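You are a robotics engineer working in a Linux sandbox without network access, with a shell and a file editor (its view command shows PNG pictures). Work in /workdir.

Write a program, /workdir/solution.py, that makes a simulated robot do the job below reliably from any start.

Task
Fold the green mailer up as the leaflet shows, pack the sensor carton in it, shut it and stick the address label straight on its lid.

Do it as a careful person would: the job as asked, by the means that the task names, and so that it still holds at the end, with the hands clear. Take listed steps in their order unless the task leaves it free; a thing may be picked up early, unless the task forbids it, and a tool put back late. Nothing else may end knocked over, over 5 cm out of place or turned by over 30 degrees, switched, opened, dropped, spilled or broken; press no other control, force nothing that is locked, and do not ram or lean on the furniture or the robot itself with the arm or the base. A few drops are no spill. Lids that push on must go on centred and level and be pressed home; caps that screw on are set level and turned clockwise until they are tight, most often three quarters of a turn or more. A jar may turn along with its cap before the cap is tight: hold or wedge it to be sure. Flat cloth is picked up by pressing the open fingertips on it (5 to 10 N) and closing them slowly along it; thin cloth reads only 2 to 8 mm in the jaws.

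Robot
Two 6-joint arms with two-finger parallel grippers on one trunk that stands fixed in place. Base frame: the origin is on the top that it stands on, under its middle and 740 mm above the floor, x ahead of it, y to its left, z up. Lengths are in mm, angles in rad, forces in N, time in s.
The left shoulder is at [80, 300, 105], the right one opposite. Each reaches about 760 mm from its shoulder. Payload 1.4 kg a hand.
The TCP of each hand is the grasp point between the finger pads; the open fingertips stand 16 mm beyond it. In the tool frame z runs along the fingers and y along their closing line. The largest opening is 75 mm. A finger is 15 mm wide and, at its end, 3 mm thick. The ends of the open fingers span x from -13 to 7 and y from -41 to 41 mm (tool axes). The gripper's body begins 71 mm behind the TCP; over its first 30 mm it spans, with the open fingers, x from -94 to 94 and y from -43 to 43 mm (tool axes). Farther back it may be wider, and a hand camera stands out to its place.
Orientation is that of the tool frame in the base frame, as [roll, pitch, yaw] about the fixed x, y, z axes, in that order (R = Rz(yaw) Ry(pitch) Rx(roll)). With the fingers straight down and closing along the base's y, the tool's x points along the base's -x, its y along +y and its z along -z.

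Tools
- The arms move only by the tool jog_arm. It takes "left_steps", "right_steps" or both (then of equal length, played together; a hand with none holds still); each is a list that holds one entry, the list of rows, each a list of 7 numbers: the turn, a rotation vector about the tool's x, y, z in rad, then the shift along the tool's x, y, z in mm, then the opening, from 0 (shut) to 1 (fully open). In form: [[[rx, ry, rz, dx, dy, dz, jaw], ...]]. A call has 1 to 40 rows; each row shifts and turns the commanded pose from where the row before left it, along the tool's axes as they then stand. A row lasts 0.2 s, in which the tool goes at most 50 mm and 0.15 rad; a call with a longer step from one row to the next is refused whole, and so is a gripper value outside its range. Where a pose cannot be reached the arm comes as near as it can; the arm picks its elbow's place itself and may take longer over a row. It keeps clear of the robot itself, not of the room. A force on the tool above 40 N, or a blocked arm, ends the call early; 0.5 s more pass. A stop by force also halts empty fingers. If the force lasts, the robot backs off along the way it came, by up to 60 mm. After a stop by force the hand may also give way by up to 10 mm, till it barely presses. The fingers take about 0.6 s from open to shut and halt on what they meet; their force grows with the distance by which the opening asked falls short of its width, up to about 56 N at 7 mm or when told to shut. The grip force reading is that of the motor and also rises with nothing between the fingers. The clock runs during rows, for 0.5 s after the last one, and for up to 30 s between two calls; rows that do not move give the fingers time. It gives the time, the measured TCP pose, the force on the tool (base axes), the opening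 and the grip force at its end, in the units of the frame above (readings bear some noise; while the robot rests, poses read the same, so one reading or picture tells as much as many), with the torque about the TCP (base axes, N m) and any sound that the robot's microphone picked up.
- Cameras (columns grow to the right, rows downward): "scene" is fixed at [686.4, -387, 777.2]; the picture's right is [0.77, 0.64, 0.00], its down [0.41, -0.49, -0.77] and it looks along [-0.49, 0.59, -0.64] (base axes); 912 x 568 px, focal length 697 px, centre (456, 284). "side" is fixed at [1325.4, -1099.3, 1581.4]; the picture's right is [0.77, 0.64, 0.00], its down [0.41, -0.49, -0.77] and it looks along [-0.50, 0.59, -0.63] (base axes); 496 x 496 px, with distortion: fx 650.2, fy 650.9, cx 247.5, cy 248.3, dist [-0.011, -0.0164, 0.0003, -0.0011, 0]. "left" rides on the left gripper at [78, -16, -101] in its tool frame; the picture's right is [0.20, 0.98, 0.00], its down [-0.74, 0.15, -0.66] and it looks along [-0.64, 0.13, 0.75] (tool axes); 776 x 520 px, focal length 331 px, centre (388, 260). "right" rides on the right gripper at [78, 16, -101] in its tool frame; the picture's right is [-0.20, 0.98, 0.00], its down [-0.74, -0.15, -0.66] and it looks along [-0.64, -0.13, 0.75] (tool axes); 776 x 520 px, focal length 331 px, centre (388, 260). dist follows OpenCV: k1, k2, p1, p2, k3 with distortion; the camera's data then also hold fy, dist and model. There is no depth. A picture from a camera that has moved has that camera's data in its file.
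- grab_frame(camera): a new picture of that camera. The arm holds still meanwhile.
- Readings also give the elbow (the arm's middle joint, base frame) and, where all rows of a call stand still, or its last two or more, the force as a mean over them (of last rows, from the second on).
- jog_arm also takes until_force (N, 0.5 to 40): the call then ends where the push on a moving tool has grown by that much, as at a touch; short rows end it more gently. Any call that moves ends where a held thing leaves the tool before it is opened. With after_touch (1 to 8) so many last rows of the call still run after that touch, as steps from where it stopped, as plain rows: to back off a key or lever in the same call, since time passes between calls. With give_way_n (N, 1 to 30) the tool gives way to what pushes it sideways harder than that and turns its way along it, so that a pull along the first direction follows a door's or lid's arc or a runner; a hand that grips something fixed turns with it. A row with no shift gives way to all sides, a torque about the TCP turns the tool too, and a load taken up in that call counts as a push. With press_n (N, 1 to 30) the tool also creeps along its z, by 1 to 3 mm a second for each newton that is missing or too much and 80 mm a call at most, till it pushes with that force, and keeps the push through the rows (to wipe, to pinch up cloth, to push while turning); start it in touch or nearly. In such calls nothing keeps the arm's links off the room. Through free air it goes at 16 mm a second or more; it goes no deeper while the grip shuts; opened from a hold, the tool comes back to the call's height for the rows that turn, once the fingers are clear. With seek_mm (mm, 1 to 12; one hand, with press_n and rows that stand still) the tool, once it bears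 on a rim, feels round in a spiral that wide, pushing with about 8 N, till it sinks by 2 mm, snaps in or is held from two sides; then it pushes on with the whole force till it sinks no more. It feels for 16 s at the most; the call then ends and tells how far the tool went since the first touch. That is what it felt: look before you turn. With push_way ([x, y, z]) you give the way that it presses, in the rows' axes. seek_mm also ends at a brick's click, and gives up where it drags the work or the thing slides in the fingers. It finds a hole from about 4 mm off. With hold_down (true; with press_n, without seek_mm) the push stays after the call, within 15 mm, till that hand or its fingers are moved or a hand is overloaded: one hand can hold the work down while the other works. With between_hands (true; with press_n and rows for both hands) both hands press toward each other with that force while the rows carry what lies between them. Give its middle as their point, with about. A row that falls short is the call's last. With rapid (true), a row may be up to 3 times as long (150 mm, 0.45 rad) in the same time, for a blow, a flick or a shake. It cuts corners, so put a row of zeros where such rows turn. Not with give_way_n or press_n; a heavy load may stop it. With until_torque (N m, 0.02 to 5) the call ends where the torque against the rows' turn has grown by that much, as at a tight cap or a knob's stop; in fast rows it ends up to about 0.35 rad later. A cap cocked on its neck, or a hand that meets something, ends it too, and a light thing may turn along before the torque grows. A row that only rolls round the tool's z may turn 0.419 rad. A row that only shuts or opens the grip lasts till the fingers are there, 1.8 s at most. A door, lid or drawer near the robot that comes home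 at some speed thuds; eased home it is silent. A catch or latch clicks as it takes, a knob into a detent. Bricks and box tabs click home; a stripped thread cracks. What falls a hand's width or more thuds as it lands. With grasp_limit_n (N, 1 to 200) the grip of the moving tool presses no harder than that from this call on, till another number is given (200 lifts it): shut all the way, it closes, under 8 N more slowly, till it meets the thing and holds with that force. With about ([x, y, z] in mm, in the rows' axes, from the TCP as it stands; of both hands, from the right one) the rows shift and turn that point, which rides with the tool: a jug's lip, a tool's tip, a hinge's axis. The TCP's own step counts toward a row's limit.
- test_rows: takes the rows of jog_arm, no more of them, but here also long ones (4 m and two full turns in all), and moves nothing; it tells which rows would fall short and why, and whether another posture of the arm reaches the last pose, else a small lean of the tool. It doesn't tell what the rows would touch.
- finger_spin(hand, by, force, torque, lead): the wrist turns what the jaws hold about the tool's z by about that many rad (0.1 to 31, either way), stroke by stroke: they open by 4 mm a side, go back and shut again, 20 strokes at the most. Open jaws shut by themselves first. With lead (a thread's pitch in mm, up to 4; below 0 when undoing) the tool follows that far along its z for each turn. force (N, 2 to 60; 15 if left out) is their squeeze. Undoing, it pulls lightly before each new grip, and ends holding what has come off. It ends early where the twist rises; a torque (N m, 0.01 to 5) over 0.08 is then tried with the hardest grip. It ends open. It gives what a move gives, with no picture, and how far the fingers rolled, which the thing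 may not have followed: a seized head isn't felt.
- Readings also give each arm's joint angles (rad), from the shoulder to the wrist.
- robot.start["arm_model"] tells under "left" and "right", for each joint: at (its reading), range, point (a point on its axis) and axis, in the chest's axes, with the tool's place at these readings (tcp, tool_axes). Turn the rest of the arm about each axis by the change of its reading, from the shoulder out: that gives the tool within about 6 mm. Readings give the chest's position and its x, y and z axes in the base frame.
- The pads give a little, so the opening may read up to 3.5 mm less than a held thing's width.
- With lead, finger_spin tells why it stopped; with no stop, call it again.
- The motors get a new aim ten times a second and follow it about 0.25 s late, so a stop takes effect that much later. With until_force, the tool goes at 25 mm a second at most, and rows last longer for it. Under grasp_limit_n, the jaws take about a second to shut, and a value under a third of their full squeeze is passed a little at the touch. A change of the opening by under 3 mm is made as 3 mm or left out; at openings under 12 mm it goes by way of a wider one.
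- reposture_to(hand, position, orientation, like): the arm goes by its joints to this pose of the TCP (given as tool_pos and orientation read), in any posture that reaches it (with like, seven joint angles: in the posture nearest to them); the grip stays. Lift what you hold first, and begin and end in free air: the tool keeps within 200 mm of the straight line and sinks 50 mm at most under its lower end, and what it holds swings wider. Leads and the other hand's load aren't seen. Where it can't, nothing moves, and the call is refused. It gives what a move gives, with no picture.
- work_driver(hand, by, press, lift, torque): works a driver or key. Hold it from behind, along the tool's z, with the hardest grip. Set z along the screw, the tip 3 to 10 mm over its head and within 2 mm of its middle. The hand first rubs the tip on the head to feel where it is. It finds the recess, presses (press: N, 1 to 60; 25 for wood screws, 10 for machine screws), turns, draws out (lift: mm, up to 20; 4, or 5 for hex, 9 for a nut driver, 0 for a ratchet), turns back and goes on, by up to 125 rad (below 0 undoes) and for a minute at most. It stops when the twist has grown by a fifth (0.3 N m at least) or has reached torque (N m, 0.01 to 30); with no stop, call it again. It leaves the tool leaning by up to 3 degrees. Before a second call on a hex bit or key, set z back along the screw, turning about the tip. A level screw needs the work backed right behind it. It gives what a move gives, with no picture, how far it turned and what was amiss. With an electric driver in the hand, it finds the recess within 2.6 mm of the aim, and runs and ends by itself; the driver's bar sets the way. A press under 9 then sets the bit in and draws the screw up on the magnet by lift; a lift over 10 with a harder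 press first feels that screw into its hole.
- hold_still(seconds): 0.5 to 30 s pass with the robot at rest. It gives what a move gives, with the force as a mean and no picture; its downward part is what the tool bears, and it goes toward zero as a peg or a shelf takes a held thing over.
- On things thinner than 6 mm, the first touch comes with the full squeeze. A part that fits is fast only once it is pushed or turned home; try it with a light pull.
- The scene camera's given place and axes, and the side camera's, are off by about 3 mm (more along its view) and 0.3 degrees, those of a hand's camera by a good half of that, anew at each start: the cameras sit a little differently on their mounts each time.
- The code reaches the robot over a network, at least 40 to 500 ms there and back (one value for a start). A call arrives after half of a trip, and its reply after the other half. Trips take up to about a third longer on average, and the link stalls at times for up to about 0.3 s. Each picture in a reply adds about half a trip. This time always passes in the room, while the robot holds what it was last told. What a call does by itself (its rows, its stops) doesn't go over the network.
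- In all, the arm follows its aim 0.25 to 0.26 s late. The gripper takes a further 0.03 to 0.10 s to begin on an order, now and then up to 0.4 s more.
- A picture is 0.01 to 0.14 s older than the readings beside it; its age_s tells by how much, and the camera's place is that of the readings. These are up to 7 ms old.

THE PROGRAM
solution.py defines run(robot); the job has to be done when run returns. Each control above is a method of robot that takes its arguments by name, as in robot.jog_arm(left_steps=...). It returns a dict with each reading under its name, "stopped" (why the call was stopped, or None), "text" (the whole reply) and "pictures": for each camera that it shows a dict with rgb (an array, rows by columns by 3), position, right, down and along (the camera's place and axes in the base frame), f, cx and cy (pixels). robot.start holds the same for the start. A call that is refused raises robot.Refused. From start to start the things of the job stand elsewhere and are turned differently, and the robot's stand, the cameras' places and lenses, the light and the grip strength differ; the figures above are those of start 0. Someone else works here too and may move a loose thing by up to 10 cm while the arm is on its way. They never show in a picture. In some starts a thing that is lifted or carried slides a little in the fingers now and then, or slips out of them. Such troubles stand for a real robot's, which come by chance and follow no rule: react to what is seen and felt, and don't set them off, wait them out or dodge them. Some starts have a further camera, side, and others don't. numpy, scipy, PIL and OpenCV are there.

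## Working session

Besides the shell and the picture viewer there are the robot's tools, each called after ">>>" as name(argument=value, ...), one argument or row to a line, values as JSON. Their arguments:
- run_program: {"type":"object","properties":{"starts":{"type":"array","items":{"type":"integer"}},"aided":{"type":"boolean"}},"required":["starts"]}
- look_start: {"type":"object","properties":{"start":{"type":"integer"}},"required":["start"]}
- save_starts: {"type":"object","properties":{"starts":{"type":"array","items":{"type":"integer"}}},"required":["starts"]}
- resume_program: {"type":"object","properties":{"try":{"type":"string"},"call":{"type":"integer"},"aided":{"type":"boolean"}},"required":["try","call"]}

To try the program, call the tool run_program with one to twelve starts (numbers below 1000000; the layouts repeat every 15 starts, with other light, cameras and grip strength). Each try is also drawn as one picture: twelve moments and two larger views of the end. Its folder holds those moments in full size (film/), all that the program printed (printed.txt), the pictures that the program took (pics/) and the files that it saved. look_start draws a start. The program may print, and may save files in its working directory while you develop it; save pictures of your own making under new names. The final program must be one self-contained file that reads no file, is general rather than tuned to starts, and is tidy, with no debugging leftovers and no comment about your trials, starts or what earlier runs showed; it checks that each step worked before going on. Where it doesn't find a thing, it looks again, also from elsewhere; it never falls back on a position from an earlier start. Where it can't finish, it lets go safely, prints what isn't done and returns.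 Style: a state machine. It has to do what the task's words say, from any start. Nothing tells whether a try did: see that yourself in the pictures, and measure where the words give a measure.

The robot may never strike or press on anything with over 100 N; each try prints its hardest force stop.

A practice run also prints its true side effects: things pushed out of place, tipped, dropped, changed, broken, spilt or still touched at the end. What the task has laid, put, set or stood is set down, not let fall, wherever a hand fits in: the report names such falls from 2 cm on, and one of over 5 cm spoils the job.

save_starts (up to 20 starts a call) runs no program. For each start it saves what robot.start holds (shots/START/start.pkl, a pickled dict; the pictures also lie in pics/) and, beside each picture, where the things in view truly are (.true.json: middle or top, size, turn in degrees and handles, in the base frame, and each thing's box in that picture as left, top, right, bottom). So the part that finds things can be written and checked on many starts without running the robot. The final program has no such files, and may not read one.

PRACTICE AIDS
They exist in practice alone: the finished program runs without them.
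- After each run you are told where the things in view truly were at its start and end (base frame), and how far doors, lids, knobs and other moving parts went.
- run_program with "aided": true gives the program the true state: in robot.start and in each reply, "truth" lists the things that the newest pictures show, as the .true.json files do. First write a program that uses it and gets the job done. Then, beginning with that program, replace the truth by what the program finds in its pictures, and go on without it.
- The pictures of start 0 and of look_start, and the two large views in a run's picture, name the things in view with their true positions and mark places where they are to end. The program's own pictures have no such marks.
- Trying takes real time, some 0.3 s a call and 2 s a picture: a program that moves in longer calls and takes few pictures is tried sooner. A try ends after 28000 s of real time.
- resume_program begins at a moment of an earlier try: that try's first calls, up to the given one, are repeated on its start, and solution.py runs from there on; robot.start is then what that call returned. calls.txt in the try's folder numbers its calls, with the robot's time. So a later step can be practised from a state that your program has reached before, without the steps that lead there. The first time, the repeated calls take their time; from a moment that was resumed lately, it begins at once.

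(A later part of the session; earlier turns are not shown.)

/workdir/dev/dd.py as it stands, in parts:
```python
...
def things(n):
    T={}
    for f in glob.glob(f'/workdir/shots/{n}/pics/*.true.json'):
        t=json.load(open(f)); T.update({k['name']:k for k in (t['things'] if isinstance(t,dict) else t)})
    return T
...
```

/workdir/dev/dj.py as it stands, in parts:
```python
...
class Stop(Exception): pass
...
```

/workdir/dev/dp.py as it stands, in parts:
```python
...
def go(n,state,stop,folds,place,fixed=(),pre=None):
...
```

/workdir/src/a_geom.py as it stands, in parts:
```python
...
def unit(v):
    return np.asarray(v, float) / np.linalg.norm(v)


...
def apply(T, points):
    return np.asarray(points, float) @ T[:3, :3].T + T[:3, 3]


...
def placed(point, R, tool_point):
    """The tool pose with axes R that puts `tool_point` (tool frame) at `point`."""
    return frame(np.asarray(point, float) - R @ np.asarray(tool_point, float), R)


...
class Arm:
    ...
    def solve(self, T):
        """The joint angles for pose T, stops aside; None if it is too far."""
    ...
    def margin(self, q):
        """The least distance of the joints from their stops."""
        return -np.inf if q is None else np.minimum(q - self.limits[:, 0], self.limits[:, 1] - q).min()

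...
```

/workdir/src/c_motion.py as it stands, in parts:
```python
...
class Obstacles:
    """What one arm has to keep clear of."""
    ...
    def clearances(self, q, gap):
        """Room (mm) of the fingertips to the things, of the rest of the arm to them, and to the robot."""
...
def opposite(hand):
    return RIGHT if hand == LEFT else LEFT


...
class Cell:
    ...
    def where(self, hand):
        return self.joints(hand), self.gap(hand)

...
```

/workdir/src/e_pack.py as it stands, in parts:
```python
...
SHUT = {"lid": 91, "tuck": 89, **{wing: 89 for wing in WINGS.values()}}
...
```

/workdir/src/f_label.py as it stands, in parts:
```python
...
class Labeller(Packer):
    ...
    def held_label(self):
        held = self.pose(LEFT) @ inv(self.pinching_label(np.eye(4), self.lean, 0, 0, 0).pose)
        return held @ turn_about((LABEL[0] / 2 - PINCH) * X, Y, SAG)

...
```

```bash
cd /workdir/dev; grep -A4 "room.*fold the front" /tmp/dd_1.txt /tmp/dd_2.txt| cut -c1-220; grep -A3 "room.*drag" /tmp/dd_0.txt | cut -c1-220; sed -n '/== take_label/,$p' /tmp/dd_1.txt | cut -c1-160; sed -n '/^def explain/,/^def /p' prim.py
```

```text
/tmp/dd_1.txt:   room 2 fold the front wall
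/tmp/dd_1.txt-     r (((86.5,30),30,-1),(45.760000000000005)) 5:robot 4:cam/carton . 2:rail/BA .
/tmp/dd_1.txt-  fold the front wall (((86.5,30),30,-1),(45.760000000000005)) r [105.3  30.1  51.6] F[ 0. -0.  2.] gap 25.0/0 
/tmp/dd_1.txt-  around r [77.4 30.1 22.9] F[ 0. -0.  2.] gap 25.0/0 
/tmp/dd_1.txt-  gripped r [77.4 30.1 22.9] F[ 0. -0.  2.] gap 2.4/0 
--
/tmp/dd_2.txt:   room 1 fold the front wall
/tmp/dd_2.txt-     r (((86.5,-30),40,-1),(45.760000000000005) 2:robot 6:cam/fe+ 4:cam/fe+ -2:rail/table 5:cam/fe+
/tmp/dd_2.txt-  fold the front wall (((86.5,-30),40,-1),(45.760000000000005)) r [105.2 -29.9  51.6] F[1. 1. 1.] gap 25.0/0 
/tmp/dd_2.txt-  around r [ 77.3 -29.9  22.9] F[1. 1. 1.] gap 25.0/0 
/tmp/dd_2.txt-  gripped r [ 77.3 -29.9  22.9] F[1. 1. 1.] gap 2.4/0 
   room 0 drag the mailer
     l (((86.5,55),0,1),(70.0),16) 0:j3 7:j5 9:rootA/fe+ 9:rootA/fe+ . 3:rootA/fe+ 2:rootA/fe+ 1:rootA/fe+ 1:rootB/fe+ 0:rootB/fe+ 0:rootB/fe+ 1:rootB/fe+ 3:rootA/fe+ 1:j5
  drag the mailer (((86.5,55),0,1),(70.0),16) l [101.8  55.1  54.1] F[0. 0. 0.] gap 40.7/0 
  around l [88.1 55.1 16.5] F[0. 0. 0.] gap 40.7/0 
== take_label call 236 t 0 cpu 31
   room 11 take the label
  before (None,False,([124,554,75.])) l [ 167.3 -554.7  110.4] F[0. 0. 0.] gap 58.0/0 
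  under (30,60) l [ 189.4 -579.3   72.9] F[0. 0. 0.] gap 58.0/0 
  peeled l [ 244.  -578.4  187.6] F[0. 0. 0.] gap 2.4/0 
== stick_label call 244 t 0 cpu 32
  on lid (([0,0,0.]),True) 
== press_label call 248 t 0 cpu 33 label [ -2.9 320.9  75. ] yaw 78 tilt 0 z [74.0, 76.0]
   room 14 press the label on
  press the label on (180,70,135) l [  1.1  19.9 106. ] F[0. 0. 0.] gap 2.4/0 
  rubbed l [  1.1  19.9 121. ] F[0. 0. 0.] gap 2.4/0 
== check_label call 254 t 0 cpu 34 label [ -2.9 320.9  75. ] yaw 78 tilt 0 z [74.0, 76.0]
  on lid (([0,0,0.]),True) 
== clear_hands call 256 t 0 cpu 34 carton [-141.9 -334.7   16. ] yaw 78 tilt 0 z [0.0, 32.0] label [ -2.9 320.9  75. ] yaw 78 tilt 0 z [74.0, 76.0]
Done.
robot s 648.0 cpu 33
def explain(c,steps_of,options,n=4):
    out=[]
    for b,h,d in options:
        st=list(steps_of(*d))
        if h is None:
            print('   ',d,line(c,st)); continue
        out.append((min(c.rate(h,[s],-40) for s in st),h,d,st))
    for r,h,d,st in sorted(out,key=lambda o:-o[0])[:n]: print('    ',h[0],''.join(fmt(d).split())[:40],' '.join('%.0f:%s'%w if w[0]<12 else '.' for w in (why(c,h,s) for s in st)))

def line(c,st,h=None): return ' '.join('%.0f:%s'%w if w[0]<12 else '.' for w in (why(c,h,s) if h else min((lambda w:(w[0],k[0]+'.'+w[1]))(why(c,k,s[k])) for k in HANDS) for s in st))
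```

```bash
cd /workdir/dev; cat > t60.py <<'P'
from dp import *
import f_label
SH={'front':89,'back':90,**SHUT,**{(n,s):a for n,a in LOCKED.items() for s in SIDES}}
class Q(Exception): pass
def pre(s):
    s.lean=30; s.things.pop('carton')
    vp=s.viewpoints
    def v(hand,target,dist,steep):
        ob=Obstacles(s,hand,other=s.where(opposite(hand))); random=np.random.default_rng(0); side=-1; held=s.held_label()
        eye, gaze = vec(78, -16 * side, -101), unit((-0.35, 0.07 * side, 0.93)); out=[]
        for first, tilt, second in random.random((4000, 3)) * (360, 75, 360):
            R = rot(Z, first) @ rot(Y, 180 + tilt) @ rot(Z, second)
            if -(R @ gaze)[2] > sin(40):
                pose = placed(target - R @ gaze * random.uniform(170,300), R, eye); q = s.arms[hand].solve(pose)
                if s.arms[hand].margin(q)>0.15: out.append((-(R@gaze)@held[:3,2],-(R@gaze)[2],np.linalg.norm(apply(pose,eye)-target),tilt,*ob.clearances(q,0)))
        out=np.array(out); print(len(out),file=sys.stderr); ok=out[out[:,4:].min(1)>15]
        print(len(ok),'\n',(ok[np.argsort(-ok[:,0])][:14]*(100,100,1,1,1,1,1)).round().astype(int),file=sys.stderr); raise Stop()
    s.viewpoints=v
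go(1,'stick_label',None,SH,(-60,-25,-180),pre=pre)
P
python3 t60.py
```

```text
1 (-60, -25, -180) <Trying again to stick the label on the lid: .>197
21 
 [[ 82  75 193  57  21  50  18]
 [ 77  71 231  58  49  82  22]
 [ 75  93 252  42  61  94  16]
 [ 74  82 237  55  51  84  21]
 [ 73  83 243  53  54  87  19]
 [ 63  74 199  63  20  50  16]
 [ 60  73 191  62  19  48  17]
 [ 57  85 254  50  62  95  17]
 [ 56  73 254  64 153 103  21]
 [ 47  84 237  43  45  78  16]
 [ 44  76 242  51  53  86  21]
 [ 43  74 282  62 177 126  16]
 [ 39  74 228  60  35  68  18]
 [ 38  71 265  50 195 183  21]]
```

```bash
cd /workdir; wc -l src/*.py; cat src/f_label.py src/g_job.py
```

```text
   348 src/a_geom.py
   539 src/b_vision.py
   346 src/c_motion.py
   625 src/d_fold.py
   268 src/e_pack.py
   158 src/f_label.py
   221 src/g_job.py
  2505 total
from e_pack import *


# ---------------------------------------------------------------- the label

JUTS = 27   # mm of the label that are clear of the feeder
PINCH = 14  # mm from its end at which the fingertips take it
SAG = 5     # degrees by which it hangs from them
ON_LID = frame((1, 20, 60))
LABEL_ON_LID = apply(ON_LID, cuboid((-50, 50), (-36, 36), (0, 4)))


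class Labeller(Packer):
    """Ways to take the label from its feeder and to stick it on the lid."""

    def note_label(self, place):
        self.label = level(place, place[3])
        self.things["feeder"] = apply(self.label, block(*FEEDER))

    def pinching_label(self, label, lean, free, bend, rise, gap=0.0, back=0.0):
        """`free` mm of the label, up to the fingertips, rise from its plane; the fingers slope by `bend`."""
        along = vec(-cos(lean), sin(lean), 0)
        R = rot(Y, -bend) @ np.array([cross(Z, along), Z, along]).T
        point = (LABEL[0] / 2 - PINCH - free) * X + free * vec(cos(rise), 0, sin(rise))
        return Step(label @ placed(point, R, TIP - Y * gap / 2 + back * Z), gap, touch=["lid"])

    def peeling_steps(self, lean, bend):
        """The lower finger bends the jutting end up, so that the hand can come from above."""
        slope = vec(cos(bend), 0, sin(bend))

        def under(rise, gap, slack=0.0, back=0.0):
            step = self.pinching_label(self.label, lean, 0, bend, 0, gap, back)
            end = (JUTS - 3) * vec(cos(rise) - 1, 0, sin(rise)) + PINCH * (X - slope) + slack * cross(Y, slope)
            step.pose = frame(self.label[:3, :3] @ end) @ step.pose
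            return step

        return [under(0, 58, 9, 50), under(0, 58, 9), under(0, 48), under(bend / 3, 30), under(0.7 * bend, 16),
                under(0.7 * bend, 0),
                *(self.pinching_label(self.label, lean, free, bend, bend) for free in (40, 80, 130))]

    def laying_steps(self, lean, amiss=np.zeros(3), bend=40):
        """The free end goes down first. `amiss` is how far the label sits from where the hand means it to be."""
        goal = self.tracker.base() @ ON_LID @ inv(level(amiss))
        steps = [self.pinching_label(frame(height * Z) @ goal, lean, free, bend, rise) for height, free, rise
                 in ((80, 80, bend), (22, 80, bend), (0, 80, bend), (0, 78, 0.7 * bend), (0, 70, 0.45 * bend),
                     (0, 42, 0.42 * bend))]
        return steps + [self.pinching_label(goal, lean, 42, bend, 0.42 * bend, 14, back) for back in (0, 45)]

    def peel(self):
        options = [(-abs(lean - 30) / 5 - abs(bend - 60) / 5, LEFT, (lean, bend))
                   for lean, bend in product((20, 30, 40), (50, 60, 70))]
        _, (lean, bend) = self.choose(
            "take the label", lambda lean, bend: self.peeling_steps(lean, bend) + self.laying_steps(lean), options)
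        steps = self.peeling_steps(lean, bend)
        self.travel(LEFT, steps[0].pose, steps[0].gap)
        self.trim(LEFT, steps[0])
        view = self.view(LEFT)
        self.tracker.hide_robot(view)
        place, sure = find_label(view)
        self.trace("before", LEFT, (place, sure, self.label[:3, 3]))
        if sure and np.linalg.norm(place[:2] - self.label[:2, 3]) > 15:
            self.note_label(place)
            raise Failed("the label is not where it was")
        self.move(LEFT, steps[1:2], 10)
        self.trim(LEFT, steps[1])
        self.trace("under", LEFT, (lean, bend))
        self.move(LEFT, steps[2:5], 4)
        self.move(LEFT, steps[5:6], 4, grasp_limit_n=30)
        self.move(LEFT, steps[6:], 8)
        self.trace("peeled", LEFT)
        self.lean = lean

    def dab(self, aim, spot, height, push=0.0):
        goal = self.tracker.base() @ ON_LID
        point = apply(goal, (*spot, height + 3 * cos(aim[1])))
        return Step(placed(point, goal[:3, :3] @ aimed(*aim), TIP), 0, -push * Z, touch=["lid"])

    def dabs(self, aim, spot, push):
        return [self.dab(aim, spot, *load) for load in ((9, 0), (-2, 2), (-2, 2), (0, push), (0, push), (0, 2), (9, 0))]

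    def held_label(self):
        held = self.pose(LEFT) @ inv(self.pinching_label(np.eye(4), self.lean, 0, 0, 0).pose)
        return held @ turn_about((LABEL[0] / 2 - PINCH) * X, Y, SAG)

    def offer_label(self):
        """Hold the label over its place. Gives the shift and turn by which the right hand sees it miss that;
        None if it isn't held."""
        steps = self.laying_steps(self.lean)
        self.park(RIGHT)
        self.travel(LEFT, steps[0].pose)
        self.move(LEFT, steps[1:2])
        self.trim(LEFT, steps[1])
        held = self.held_label()
        self.things["label"] = apply(held, block((-57, -40, -6), (47, 40, 6)))
        poses = self.viewpoints(RIGHT, held[:3, 3], (170, 240), 55)
        for pose, *_ in sorted(poses, key=lambda entry: entry[2] @ (held[:3, 2] + 1.5 * Z))[:12:3]:
            with suppress(Crowded):
                self.travel(RIGHT, pose)
                self.look(RIGHT)
                goal, held, view = self.tracker.base() @ ON_LID, self.held_label(), self.views[0]
                self.tracker.hide_robot(view)
                amiss, sure = fit_label(view, lambda numbers: goal @ level(numbers) @ inv(goal) @ held, 70)
                self.trace("label", LEFT, (amiss, sure))
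                if sure:
                    return amiss
        return None

    def label_on_lid(self):
        """The shift and turn of the label from its place on the lid; None if it isn't seen there."""
        self.riders["label"] = LABEL_ON_LID
        for _ in range(3):
            for view in self.view_from_above(apply(self.tracker.base(), ON_LID[:3, 3]), (190, 250)):
                self.tracker.update([view])
                self.tracker.hide_robot(view)
                amiss, sure = fit_label(view, lambda numbers: self.tracker.base() @ ON_LID @ level(numbers), LABEL[0])
                self.trace("on lid", None, (amiss, sure))
                if sure:
                    return amiss
        return None

    def lay(self, amiss):
        """The left hand rolls the label onto the lid; the right one pins it there while the left lets go."""
        steps = self.laying_steps(self.lean, amiss)

        def pinning(*aim):
            waiting, pressing = self.dab(aim, (-30, 30), 70), self.dab(aim, (-12, 6), 0)
            waiting.beside, pressing.beside = steps[1], steps[5]
            pressing.touch += ["label"]
            return [waiting, pressing]

        options = [(-abs(heading + 60) / 10, RIGHT, (heading, pitch, roll))
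                   for heading, pitch, roll in product((-45, -60, -75), (50, 60), (-135, -115, -155))]
        _, aim = self.choose("pin the label", pinning, options)
        self.travel(RIGHT, pinning(*aim)[0].pose)
        del self.things["label"]
        self.move(LEFT, steps[1:2], 6)
        self.trim(LEFT, steps[1])
        self.move(LEFT, steps[2:6], 4)
        self.trace("laid", LEFT)
        self.move(RIGHT, [self.dab(aim, (-12, 6), 30)])
        self.trim(RIGHT, self.dab(aim, (-12, 6), 30))
        self.move(RIGHT, self.dabs(aim, (-12, 6), 10)[:4], 8)
        self.move(LEFT, steps[6:7] * 3 + steps[7:], 4)
        self.trace("let go", LEFT)
        self.move(RIGHT, [self.dab(aim, (-12, 6), 0), self.dab(aim, (-12, 6), 40)], 8)
        self.riders["label"] = LABEL_ON_LID

    def rub_down(self):
        """Press the label on, spot by spot from its middle outward."""
        spots = list(product((0, -20, 20, -39, 39), (0, -21, 21)))
        options = [(pitch / 5, hand, (180 + WINGS[hand][1] * heading, pitch, WINGS[hand][1] * roll))
                   for hand, heading, pitch, roll in product(HANDS, (0, 30), (85, 70), (180, 135, -135))]
        hand, aim = self.approach("press the label on", lambda *aim: [
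            self.dab(aim, (0, 0), 45), *(self.dab(aim, spot, 0) for spot in spots[::4])], options)
        self.trim(hand, self.dab(aim, (0, 0), 45))
        self.move(hand, [step for spot in spots for step in self.dabs(aim, spot, 7)] + [self.dab(aim, (0, 0), 60)], 12)
        self.trace("rubbed", hand)
        self.expect(shift=3)
from f_label import *
from collections import Counter


# ---------------------------------------------------------------- the job

MOST_VISITS = 18    # to one state
MOST_FAILURES = 4   # in one state


class Job(Labeller):
    """The state machine. A state checks how things stand, does one step and names the state that comes next."""

    def survey(self):
        """find the table's edge, the mailer, the carton and the label"""
        self.views = [self.view("scene")]
        self.table_edge = find_table_edge(self.views[0])
        if self.tracker.search_blank(self.views[0]) < 0.35 or not self.tracker.update(self.views):
            raise Failed("did not find the mailer")
        sightings = []
        for what, finder, note in (("the carton", find_carton, self.note_carton),
                                   ("the label", find_label, self.note_label)):
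            place, view = self.seek(what, finder, self.views)
            note(place)
            sightings.append((view, finder, note))
        self.floor = 0.0
        self.calibrate(LEFT, 4)
        self.calibrate(RIGHT, 3)
        for view, finder, note in sightings:
            self.tracker.locate(view)
            place, sure = finder(view)
            if sure:
                note(place)
        return self.lift_front

    def lift_front(self):
        """lift the front wall"""
        if self.tracker.angle("front") > 31:
            return self.turn_round
        places = [across for across in (0, -25, 25, -45, 45) if 16 < self.overhang(across) < 46]
        if places:
            self.pinch_up(places)
        else:
            self.slide((30 - self.overhang(0)) * X)
        return self.lift_front

    def turn_round(self):
        """turn the mailer's front toward the robot"""
        goal = self.aside(1, 30)
        goal[0] = np.clip(240, goal[0] - 55, goal[0] - 35)
        if self.stands_at(goal, (30, 50, 18)):
            return self.stand_front
        self.drag(goal)
        return self.turn_round

    def stand_front(self):
        """fold the front wall"""
        if self.tracker.angle("front") > 70:
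            return self.lift_back
        self.fold_front(142, self.aside(1, 30) - 18 * X)
        return self.stand_front

    def held_for(self, side, aside=0):
        """Whether the other hand holds the mailer for work on this side; if not, it takes hold."""
        holder = WORKER[-side]
        if holder in self.holding:
            return True
        self.take(holder, self.aside(side, aside))
        return False

    def lift_back(self):
        """lift the back wall"""
        self.release()
        if self.tracker.angle("back") > 28:
            return self.stand_back
        place = self.aside(1, 30) - 18 * X
        if self.stands_at(place, (13, 30, 7)):
            self.pin_down(LEFT)
            self.raise_back(RIGHT, 85)
        else:
            self.take(LEFT, place)
        return self.lift_back

    def stand_back(self):
        """fold the back wall"""
        if self.tracker.angle("back") > 70:
            return self.fold_ears
        if self.held_for(1, 30):
            self.fold_back(RIGHT, 146)
        return self.stand_back

    def fold_ears(self):
        """fold the ears in"""
        for side, ear in product(SIDES, ("back ear", "front ear")):
            if self.tracker.angle((ear, side)) < 55:
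                if self.held_for(side):
                    self.fold_ear((ear, side), 148)
                return self.fold_ears
        return self.lock_sides

    def lock_sides(self):
        """roll the side walls over and click them home"""
        for side in (-1, 1):
            if ("inner", side) not in self.tracker.fixed:
                if min(self.tracker.angle((ear, side)) for ear in ("back ear", "front ear")) < 45:
                    return self.fold_ears
                if self.tracker.angle(("outer", side)) < 18:
                    self.tip_over(side, 52)
                elif self.held_for(side):
                    if self.tracker.angle("back") < 74:
                        self.fold_back(WORKER[side], 94)
                    else:
                        self.roll_side(side)
                return self.lock_sides
        self.expect({"front": 89, "back": 90}, 1, 0)
        self.tracker.fixed |= {"front", "back"}
        return self.pack_carton

    def pack_carton(self):
        """pack the carton"""
        if self.holding:
            self.carry_to(self.station(0))
        place, _ = self.seek("the carton", find_carton, self.views)
        if (np.abs(apply(inv(self.tracker.base()), (*place[:2], 0))[:2]) < 30).all():
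            return self.fold_flaps
        self.riders.clear()
        self.note_carton(place)
        if not self.stands_at(self.station(0), (25, 25, 12)):
            self.take(LEFT, self.station(0))
        else:
            self.pack()
        return self.pack_carton

    def fold_flaps(self):
        """fold the lid's flaps and lead them in"""
        self.crease_wings(RIGHT)
        self.lean_lid(LEFT)
        self.shut_lid(RIGHT, self.fold_tuck(RIGHT))
        return self.press_home

    def press_home(self):
        """press the lid home"""
        if self.tracker.angle("lid") > 80 and self.tracker.angle("tuck") > 75:
            self.expect(SHUT, 0.5, 2)
            self.tracker.fixed |= set(SHUT)
            return self.take_label
        self.press_lid()
        return self.press_home

    def take_label(self):
        """take the label from its feeder"""
        self.note_label(self.seek("the label", find_label, self.view_from_above(self.label[:3, 3], (170, 230)))[0])
        self.peel()
        return self.stick_label

    def stick_label(self):
        """stick the label on the lid"""
        amiss = self.offer_label() if self.gap(LEFT) < 5 else None
        if amiss is not None:
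            self.lay(amiss)
            return self.press_label
        self.things.pop("label", None)
        return self.take_label if self.label_on_lid() is None else self.press_label

    def press_label(self):
        """press the label on"""
        self.rub_down()
        return self.check_label

    def check_label(self):
        """find the label straight on the lid"""
        amiss = self.label_on_lid()
        if amiss is None or (np.abs(amiss) > (12, 25, 10)).any():
            raise Failed("the label is not in its place")
        return self.clear_hands

    def clear_hands(self):
        """take the hands away"""
        self.withdraw()

    def withdraw(self):
        """Let go of everything and park the arms."""
        for hand in HANDS:
            if hand not in self.holding and Obstacles(self, hand).room(*self.where(hand)) < 12:
                self.draw_off(hand, max(24, self.gap(hand)), 45)
        self.release()
        for hand in HANDS * 2:
            with suppress(Failed):
                self.park(hand)

    def recover(self):
        """Get clear and see anew how things stand."""
        self.things.pop("label", None)
        self.withdraw()
        self.tracker.loosen("base", [12, 12, 6])
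        for name in set(CREASES) - self.tracker.fixed:
            self.tracker.loosen(name, 8 if abs(self.tracker.angle(name)) > 5 else 1)
        for hand in HANDS:
            with suppress(Failed):
                self.calibrate(hand, 1)

    def work(self):
        state, visits, failures = self.survey, Counter(), Counter()
        while state:
            self.trace_state(state)
            visits[state.__name__] += 1
            if visits[state.__name__] > MOST_VISITS or failures[state.__name__] >= MOST_FAILURES:
                self.withdraw()
                print("Not done: could not %s, nor do what comes after that." % state.__doc__)
                return
            try:
                state = state()
            except (Failed, self.robot.Refused) as trouble:
                print("Trying again to %s: %s." % (state.__doc__, trouble))
                failures[state.__name__] += 1
                self.recover()
        print("Done.")


def run(robot):
    Job(robot).work()
```

```bash
cd /workdir; cat dev/exp.py dev/dj.py dev/dds.sh dev/dp.py dev/ed.py dev/tr.sh
```

```text
from dj import *
def run(robot): auto(robot,'057_start0')
from h import *
import d_fold,e_pack,f_label,g_job,traceback,copy,builtins
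from g_job import *
class Prox(Proxy):
    def __getattr__(s,n):
        f=Proxy.__getattr__(s,n)
        def g(**a):
            r=f(**a)
            if n=='grab_frame': s.log[-1]['pic']={k:v for k,v in s.log[-1]['pic'].items() if k!='rgb'}
            return r
        return g
def rel(p,name):
    t=p.truth.get(name)
    if not t: return ''
    b=p.base(); return f"{name.split()[1]} {apply(inv(level(b)),t['centre'])} yaw {(t['yaw']-b[2]+180)%360-180:.0f} tilt {t['tilt']} z {t.get('foot_top_z')}"
class Dev:
    resume=None; stop=None
    def trace(s,tag,h=None,d=None):
        if d is not None: tag+=' '+''.join(str(d).replace('np.float64','').replace('array','').replace('np.','').replace('.,',',').split())[:70]
        if h: T=inv(s.tracker.base())@s.pose(h); print(f"  {tag} {h[0]} {apply(T,TIP)} F{vec(*s.readings[h+'_contact_force']).round()} gap {s.gap(h):.1f}/{s.readings[h+'_gripper_force']:.0f}",end=' ')
        else: print(' ',tag,end=' ')
        if s.robot.dry or not s.robot.truth: print()
        else: s.robot.ang()
    def trace_state(s,state):
        p=s.robot; name=state.__name__
        if s.resume: return
        print(f"== {name} call {p.calls} t {s.readings['t']:.0f} cpu {time.process_time():.0f}",*([rel(p,'sensor carton')] if name in('pack_carton','fold_flaps','clear_hands') and p.truth else []),*([rel(p,'address label')] if name in('press_label','check_label','clear_hands') and p.truth else []),flush=True)
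        if not p.dry:
            d={k:v for k,v in s.__dict__.items() if k not in('robot','readings','arms','views','cks','stop','resume')}
            s.cks[p.calls]=pickle.dumps(dict(d=d,state=name,model=p.start['arm_model'],truth=p.truth,r={k:v for k,v in s.readings.items() if k!='pictures'}))
        if name==s.stop: raise Stop()
    def survey(s):
        """find the table's edge, the mailer, the carton and the label"""
        if s.resume: name,s.resume=s.resume,None; return getattr(s,name)
        r=super().survey(); T=s.robot.truth
        if T and not s.robot.dry: print('  edge',s.table_edge,'carton err',s.carton[:2]-T['sensor carton']['centre'][:2],'label err',s.label[:2,3]-T['address label']['centre'][:2] if 'address label' in T else '?')
        return r
    def seek(s,what,finder,views):
        k=len(s.robot.log); place,v=super().seek(what,finder,views); t=s.robot.truth.get({'the carton':'sensor carton','the label':'address label'}[what])
        print('  found',what,v.camera,'pics',k,len(s.robot.log),place,'true',t and (t['centre'],t['yaw'])); return place,v
    def look(s,*hands,**kw):
        p=s.robot; k=len(p.log); before=pickle.dumps((s.tracker.x,s.tracker.P,s.tracker.fixed,{**s.things},{**s.riders},kw)); t0=time.process_time()
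        try: super().look(*hands,**kw)
        finally:
            p.log[k]['before']=before; p.log[k]['n']=len(hands)+1; m=s.tracker.matched; out=''
            if p.truth:
                e={n:s.tracker.angle(n)-a for n,a in p.angles().items() if not(n in s.tracker.fixed and n[0] in('top','inner'))}; d=s.tracker['base']-p.base(); d[2]=(d[2]+180)%360-180
                out=' '.join([f'err {d}',*[f'{ab(n)}{x:+.0f}' for n,x in e.items() if abs(x)>2.5],*[f'[{ab(n)}={s.tracker.angle(n):.0f}]' for n in CREASES if n not in e and n not in s.tracker.fixed and abs(s.tracker.angle(n))>2.5]])+(' BAD' if np.abs(d).max()>7 or max(map(abs,e.values()),default=0)>9 else '')
            else: out=f"{s.tracker['base']} "+' '.join(f'{ab(n)}={s.tracker.angle(n):.0f}' for n in CREASES if n not in s.tracker.fixed and abs(s.tracker.angle(n))>2.5)
            print('   look',k,''.join(c[0] for c in hands),f'{m[:,1].sum()}/{len(m)} {time.process_time()-t0:.0f}s',out,flush=True)
    def choose(s,what,steps_of,options):
        try: return super().choose(what,steps_of,options)
        except Failed:
            import prim; prim.explain(s,steps_of,options); raise
class Stop(Exception): pass
class J(Dev,Job): pass
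def checkpoints(run): return {k:pickle.loads(v) for k,v in pickle.load(open(glob.glob(f'/workdir/runs/{run}*/cks.pkl')[0],'rb')).items()}
def restore(robot,run,call,cls):
    k=checkpoints(run)[call]
    if getattr(robot,'dry',0) is True: robot.load(k['r'],k['model'],k['d']['aim'])
    p=Prox(robot,k['model'],call); p.truth={**k['truth'],**({} if p.dry else p.truth)}; p.start={**k['r'],**p.start}; p.r=p.start
    c=cls(p); c.__dict__.update(k['d']); c.tracker.arms=c.arms; c.resume=k['state']; return c
def main(robot,resume=None,stop=None,cls=J,go=None):
    c=restore(robot,*resume,cls) if resume else cls(Prox(robot)); c.cks={}; c.stop=stop; out=sys.stdout
    if not c.robot.dry: sys.stdout=open('trace.txt','w',buffering=1)
    try: go(c) if go else c.work()
    except Stop: pass
    except Exception: traceback.print_exc(file=sys.stdout)
    finally:
        sys.stdout=out; c.robot.save()
        if not c.robot.dry: pickle.dump(c.cks,open('cks.pkl','wb')); print(*[l for l in open('trace.txt') if l.startswith(('Done','Not done','Trying','Traceback'))][-4:])
def auto(robot,*runs,**kw):
    """fresh run, or resume from the checkpoint of one of these runs that matches robot.start"""
    st=robot.start
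    if st['t']<1: return main(robot,**kw)
    def d(k): return abs(k['r']['t']-st['t'])/200+sum(np.abs(np.array(k['r'][h+'_joint angles'])-st[h+'_joint angles']).sum() for h in HANDS)
    e,run,call=min((d(k),run,call) for run in runs for call,k in checkpoints(run).items())
    print('resumes',run,call,round(e,3)); main(robot,resume=(run,call),**kw)
#!/bin/bash
# compact dry runs
for n in "$@"; do echo $n; done | xargs -P2 -I{} sh -c 'python3 dd.py {} > /tmp/dd_{}.txt 2>&1'
for n in "$@"; do python3 - $n <<'P'
import sys,re
o=[]
for l in open(f'/tmp/dd_{sys.argv[1]}.txt'):
    m=re.match(r'\s+room (\S+) (\w+) \w+ (\w+)',l)
    if m: o.append(f'{m[2][:4]}{m[3][:1].upper()}{m[1]}')
    elif l.startswith(('Trying','Not','Done','robot','Trace','  DRY')) or 'Error' in l: o.append('<'+l.strip()[-60:]+'>')
print(sys.argv[1],*o[:48])
P
done
"""dry run from a made-up state: dp.py start state stop 'folds' x,y,yaw ... (x from the edge)"""
from dd import *
import io,contextlib,re
def go(n,state,stop,folds,place,fixed=(),pre=None):
    class P(Dry):
        def survey(s):
            s.table_edge=s.edge; T=s.T; s.floor=0
            s.cplace=vec(*T['sensor carton']['centre'][:2],T['sensor carton']['yaw']); s.lplace=vec(*T['address label']['centre'][:2],T['address label']['yaw']-90,75)
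            s.note_carton(s.cplace); s.note_label(s.lplace); s.tracker.reset('base',vec(*place)+(s.edge,0,0),1)
            for k,a in folds.items(): s.tracker.reset(k,a,1)
            s.tracker.fixed|=set(fixed)
            if pre: pre(s)
            for h in HANDS: s.park(h)
            return getattr(s,state)
        def recover(s): raise Stop()
    Dry.edge=EDGE.get(n,398); Dry.T={'address label':dict(centre=[110,565,75],yaw=90),'sensor carton':dict(centre=[120,-90,16],yaw=90),**things(n)}
    b=io.StringIO()
    with contextlib.redirect_stdout(b): main(dry.fake(f's{n}'),cls=P,stop=stop)
    o=[]
    for l in b.getvalue().split('\n'):
        m=re.match(r'\s+room (\S+) (\w+) \w+ (\w+)',l)
        if m: o.append(f'{m[2][:4]}{m[3][:1].upper()}{m[1]}')
        elif l.startswith(('Trying','Not','Done','Trace','  DRY')) or 'Error' in l: o.append('<'+l.strip()[-60:]+'>')
    print(n,place,*o,flush=True); return b.getvalue()
"""edit helpers"""
class F:
    def __init__(s,n): s.n='/workdir/src/'+n; s.s=open(s.n).read()
    def __enter__(s): return s
    def __exit__(s,t,*a):
        if t is None: open(s.n,'w').write(s.s)
    def sub(s,a,b):
        assert s.s.count(a)==1,(s.s.count(a),a); s.s=s.s.replace(a,b)
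    def all(s,a,b):
        assert a in s.s,a; s.s=s.s.replace(a,b)
    def cut(s,a,b,new=''):
        i=s.s.index(a); j=s.s.index(b,i+1) if b else len(s.s); s.s=s.s[:i]+new+s.s[j:]
#!/bin/bash
# tr.sh 056_1 [from call] [lines] [drop pattern]
f=/workdir/runs/${1/_/_start}/trace.txt
awk -v c=${2:-0} '/^== /{if($4>=c)on=1} on' $f | sed -e 's/np.float64//g' -e 's/\([0-9]\)\.[0-9]\{4,\}/\1/g' -e 's/  */ /g' -e 's/\[ /[/g' -e 's/\([0-9]\)\.\([] ]\)/\1\2/g' -e 's/ t [0-9]* cpu [0-9]*//' -e 's/\([0-9]\)\.[0-9]/\1/g' -e 's/-0\([] ]\)/0\1/g' -e 's/ 0 c[0-9]*$//' | grep -Pv "^ look \d+ \w* ?\d+/\d+ \ds err \[[-0-9 ]*\]( \[\S*\])*$|${4:-^ around|^ take|^ gripped}" | cut -c1-170 | head -${3:-60}
```

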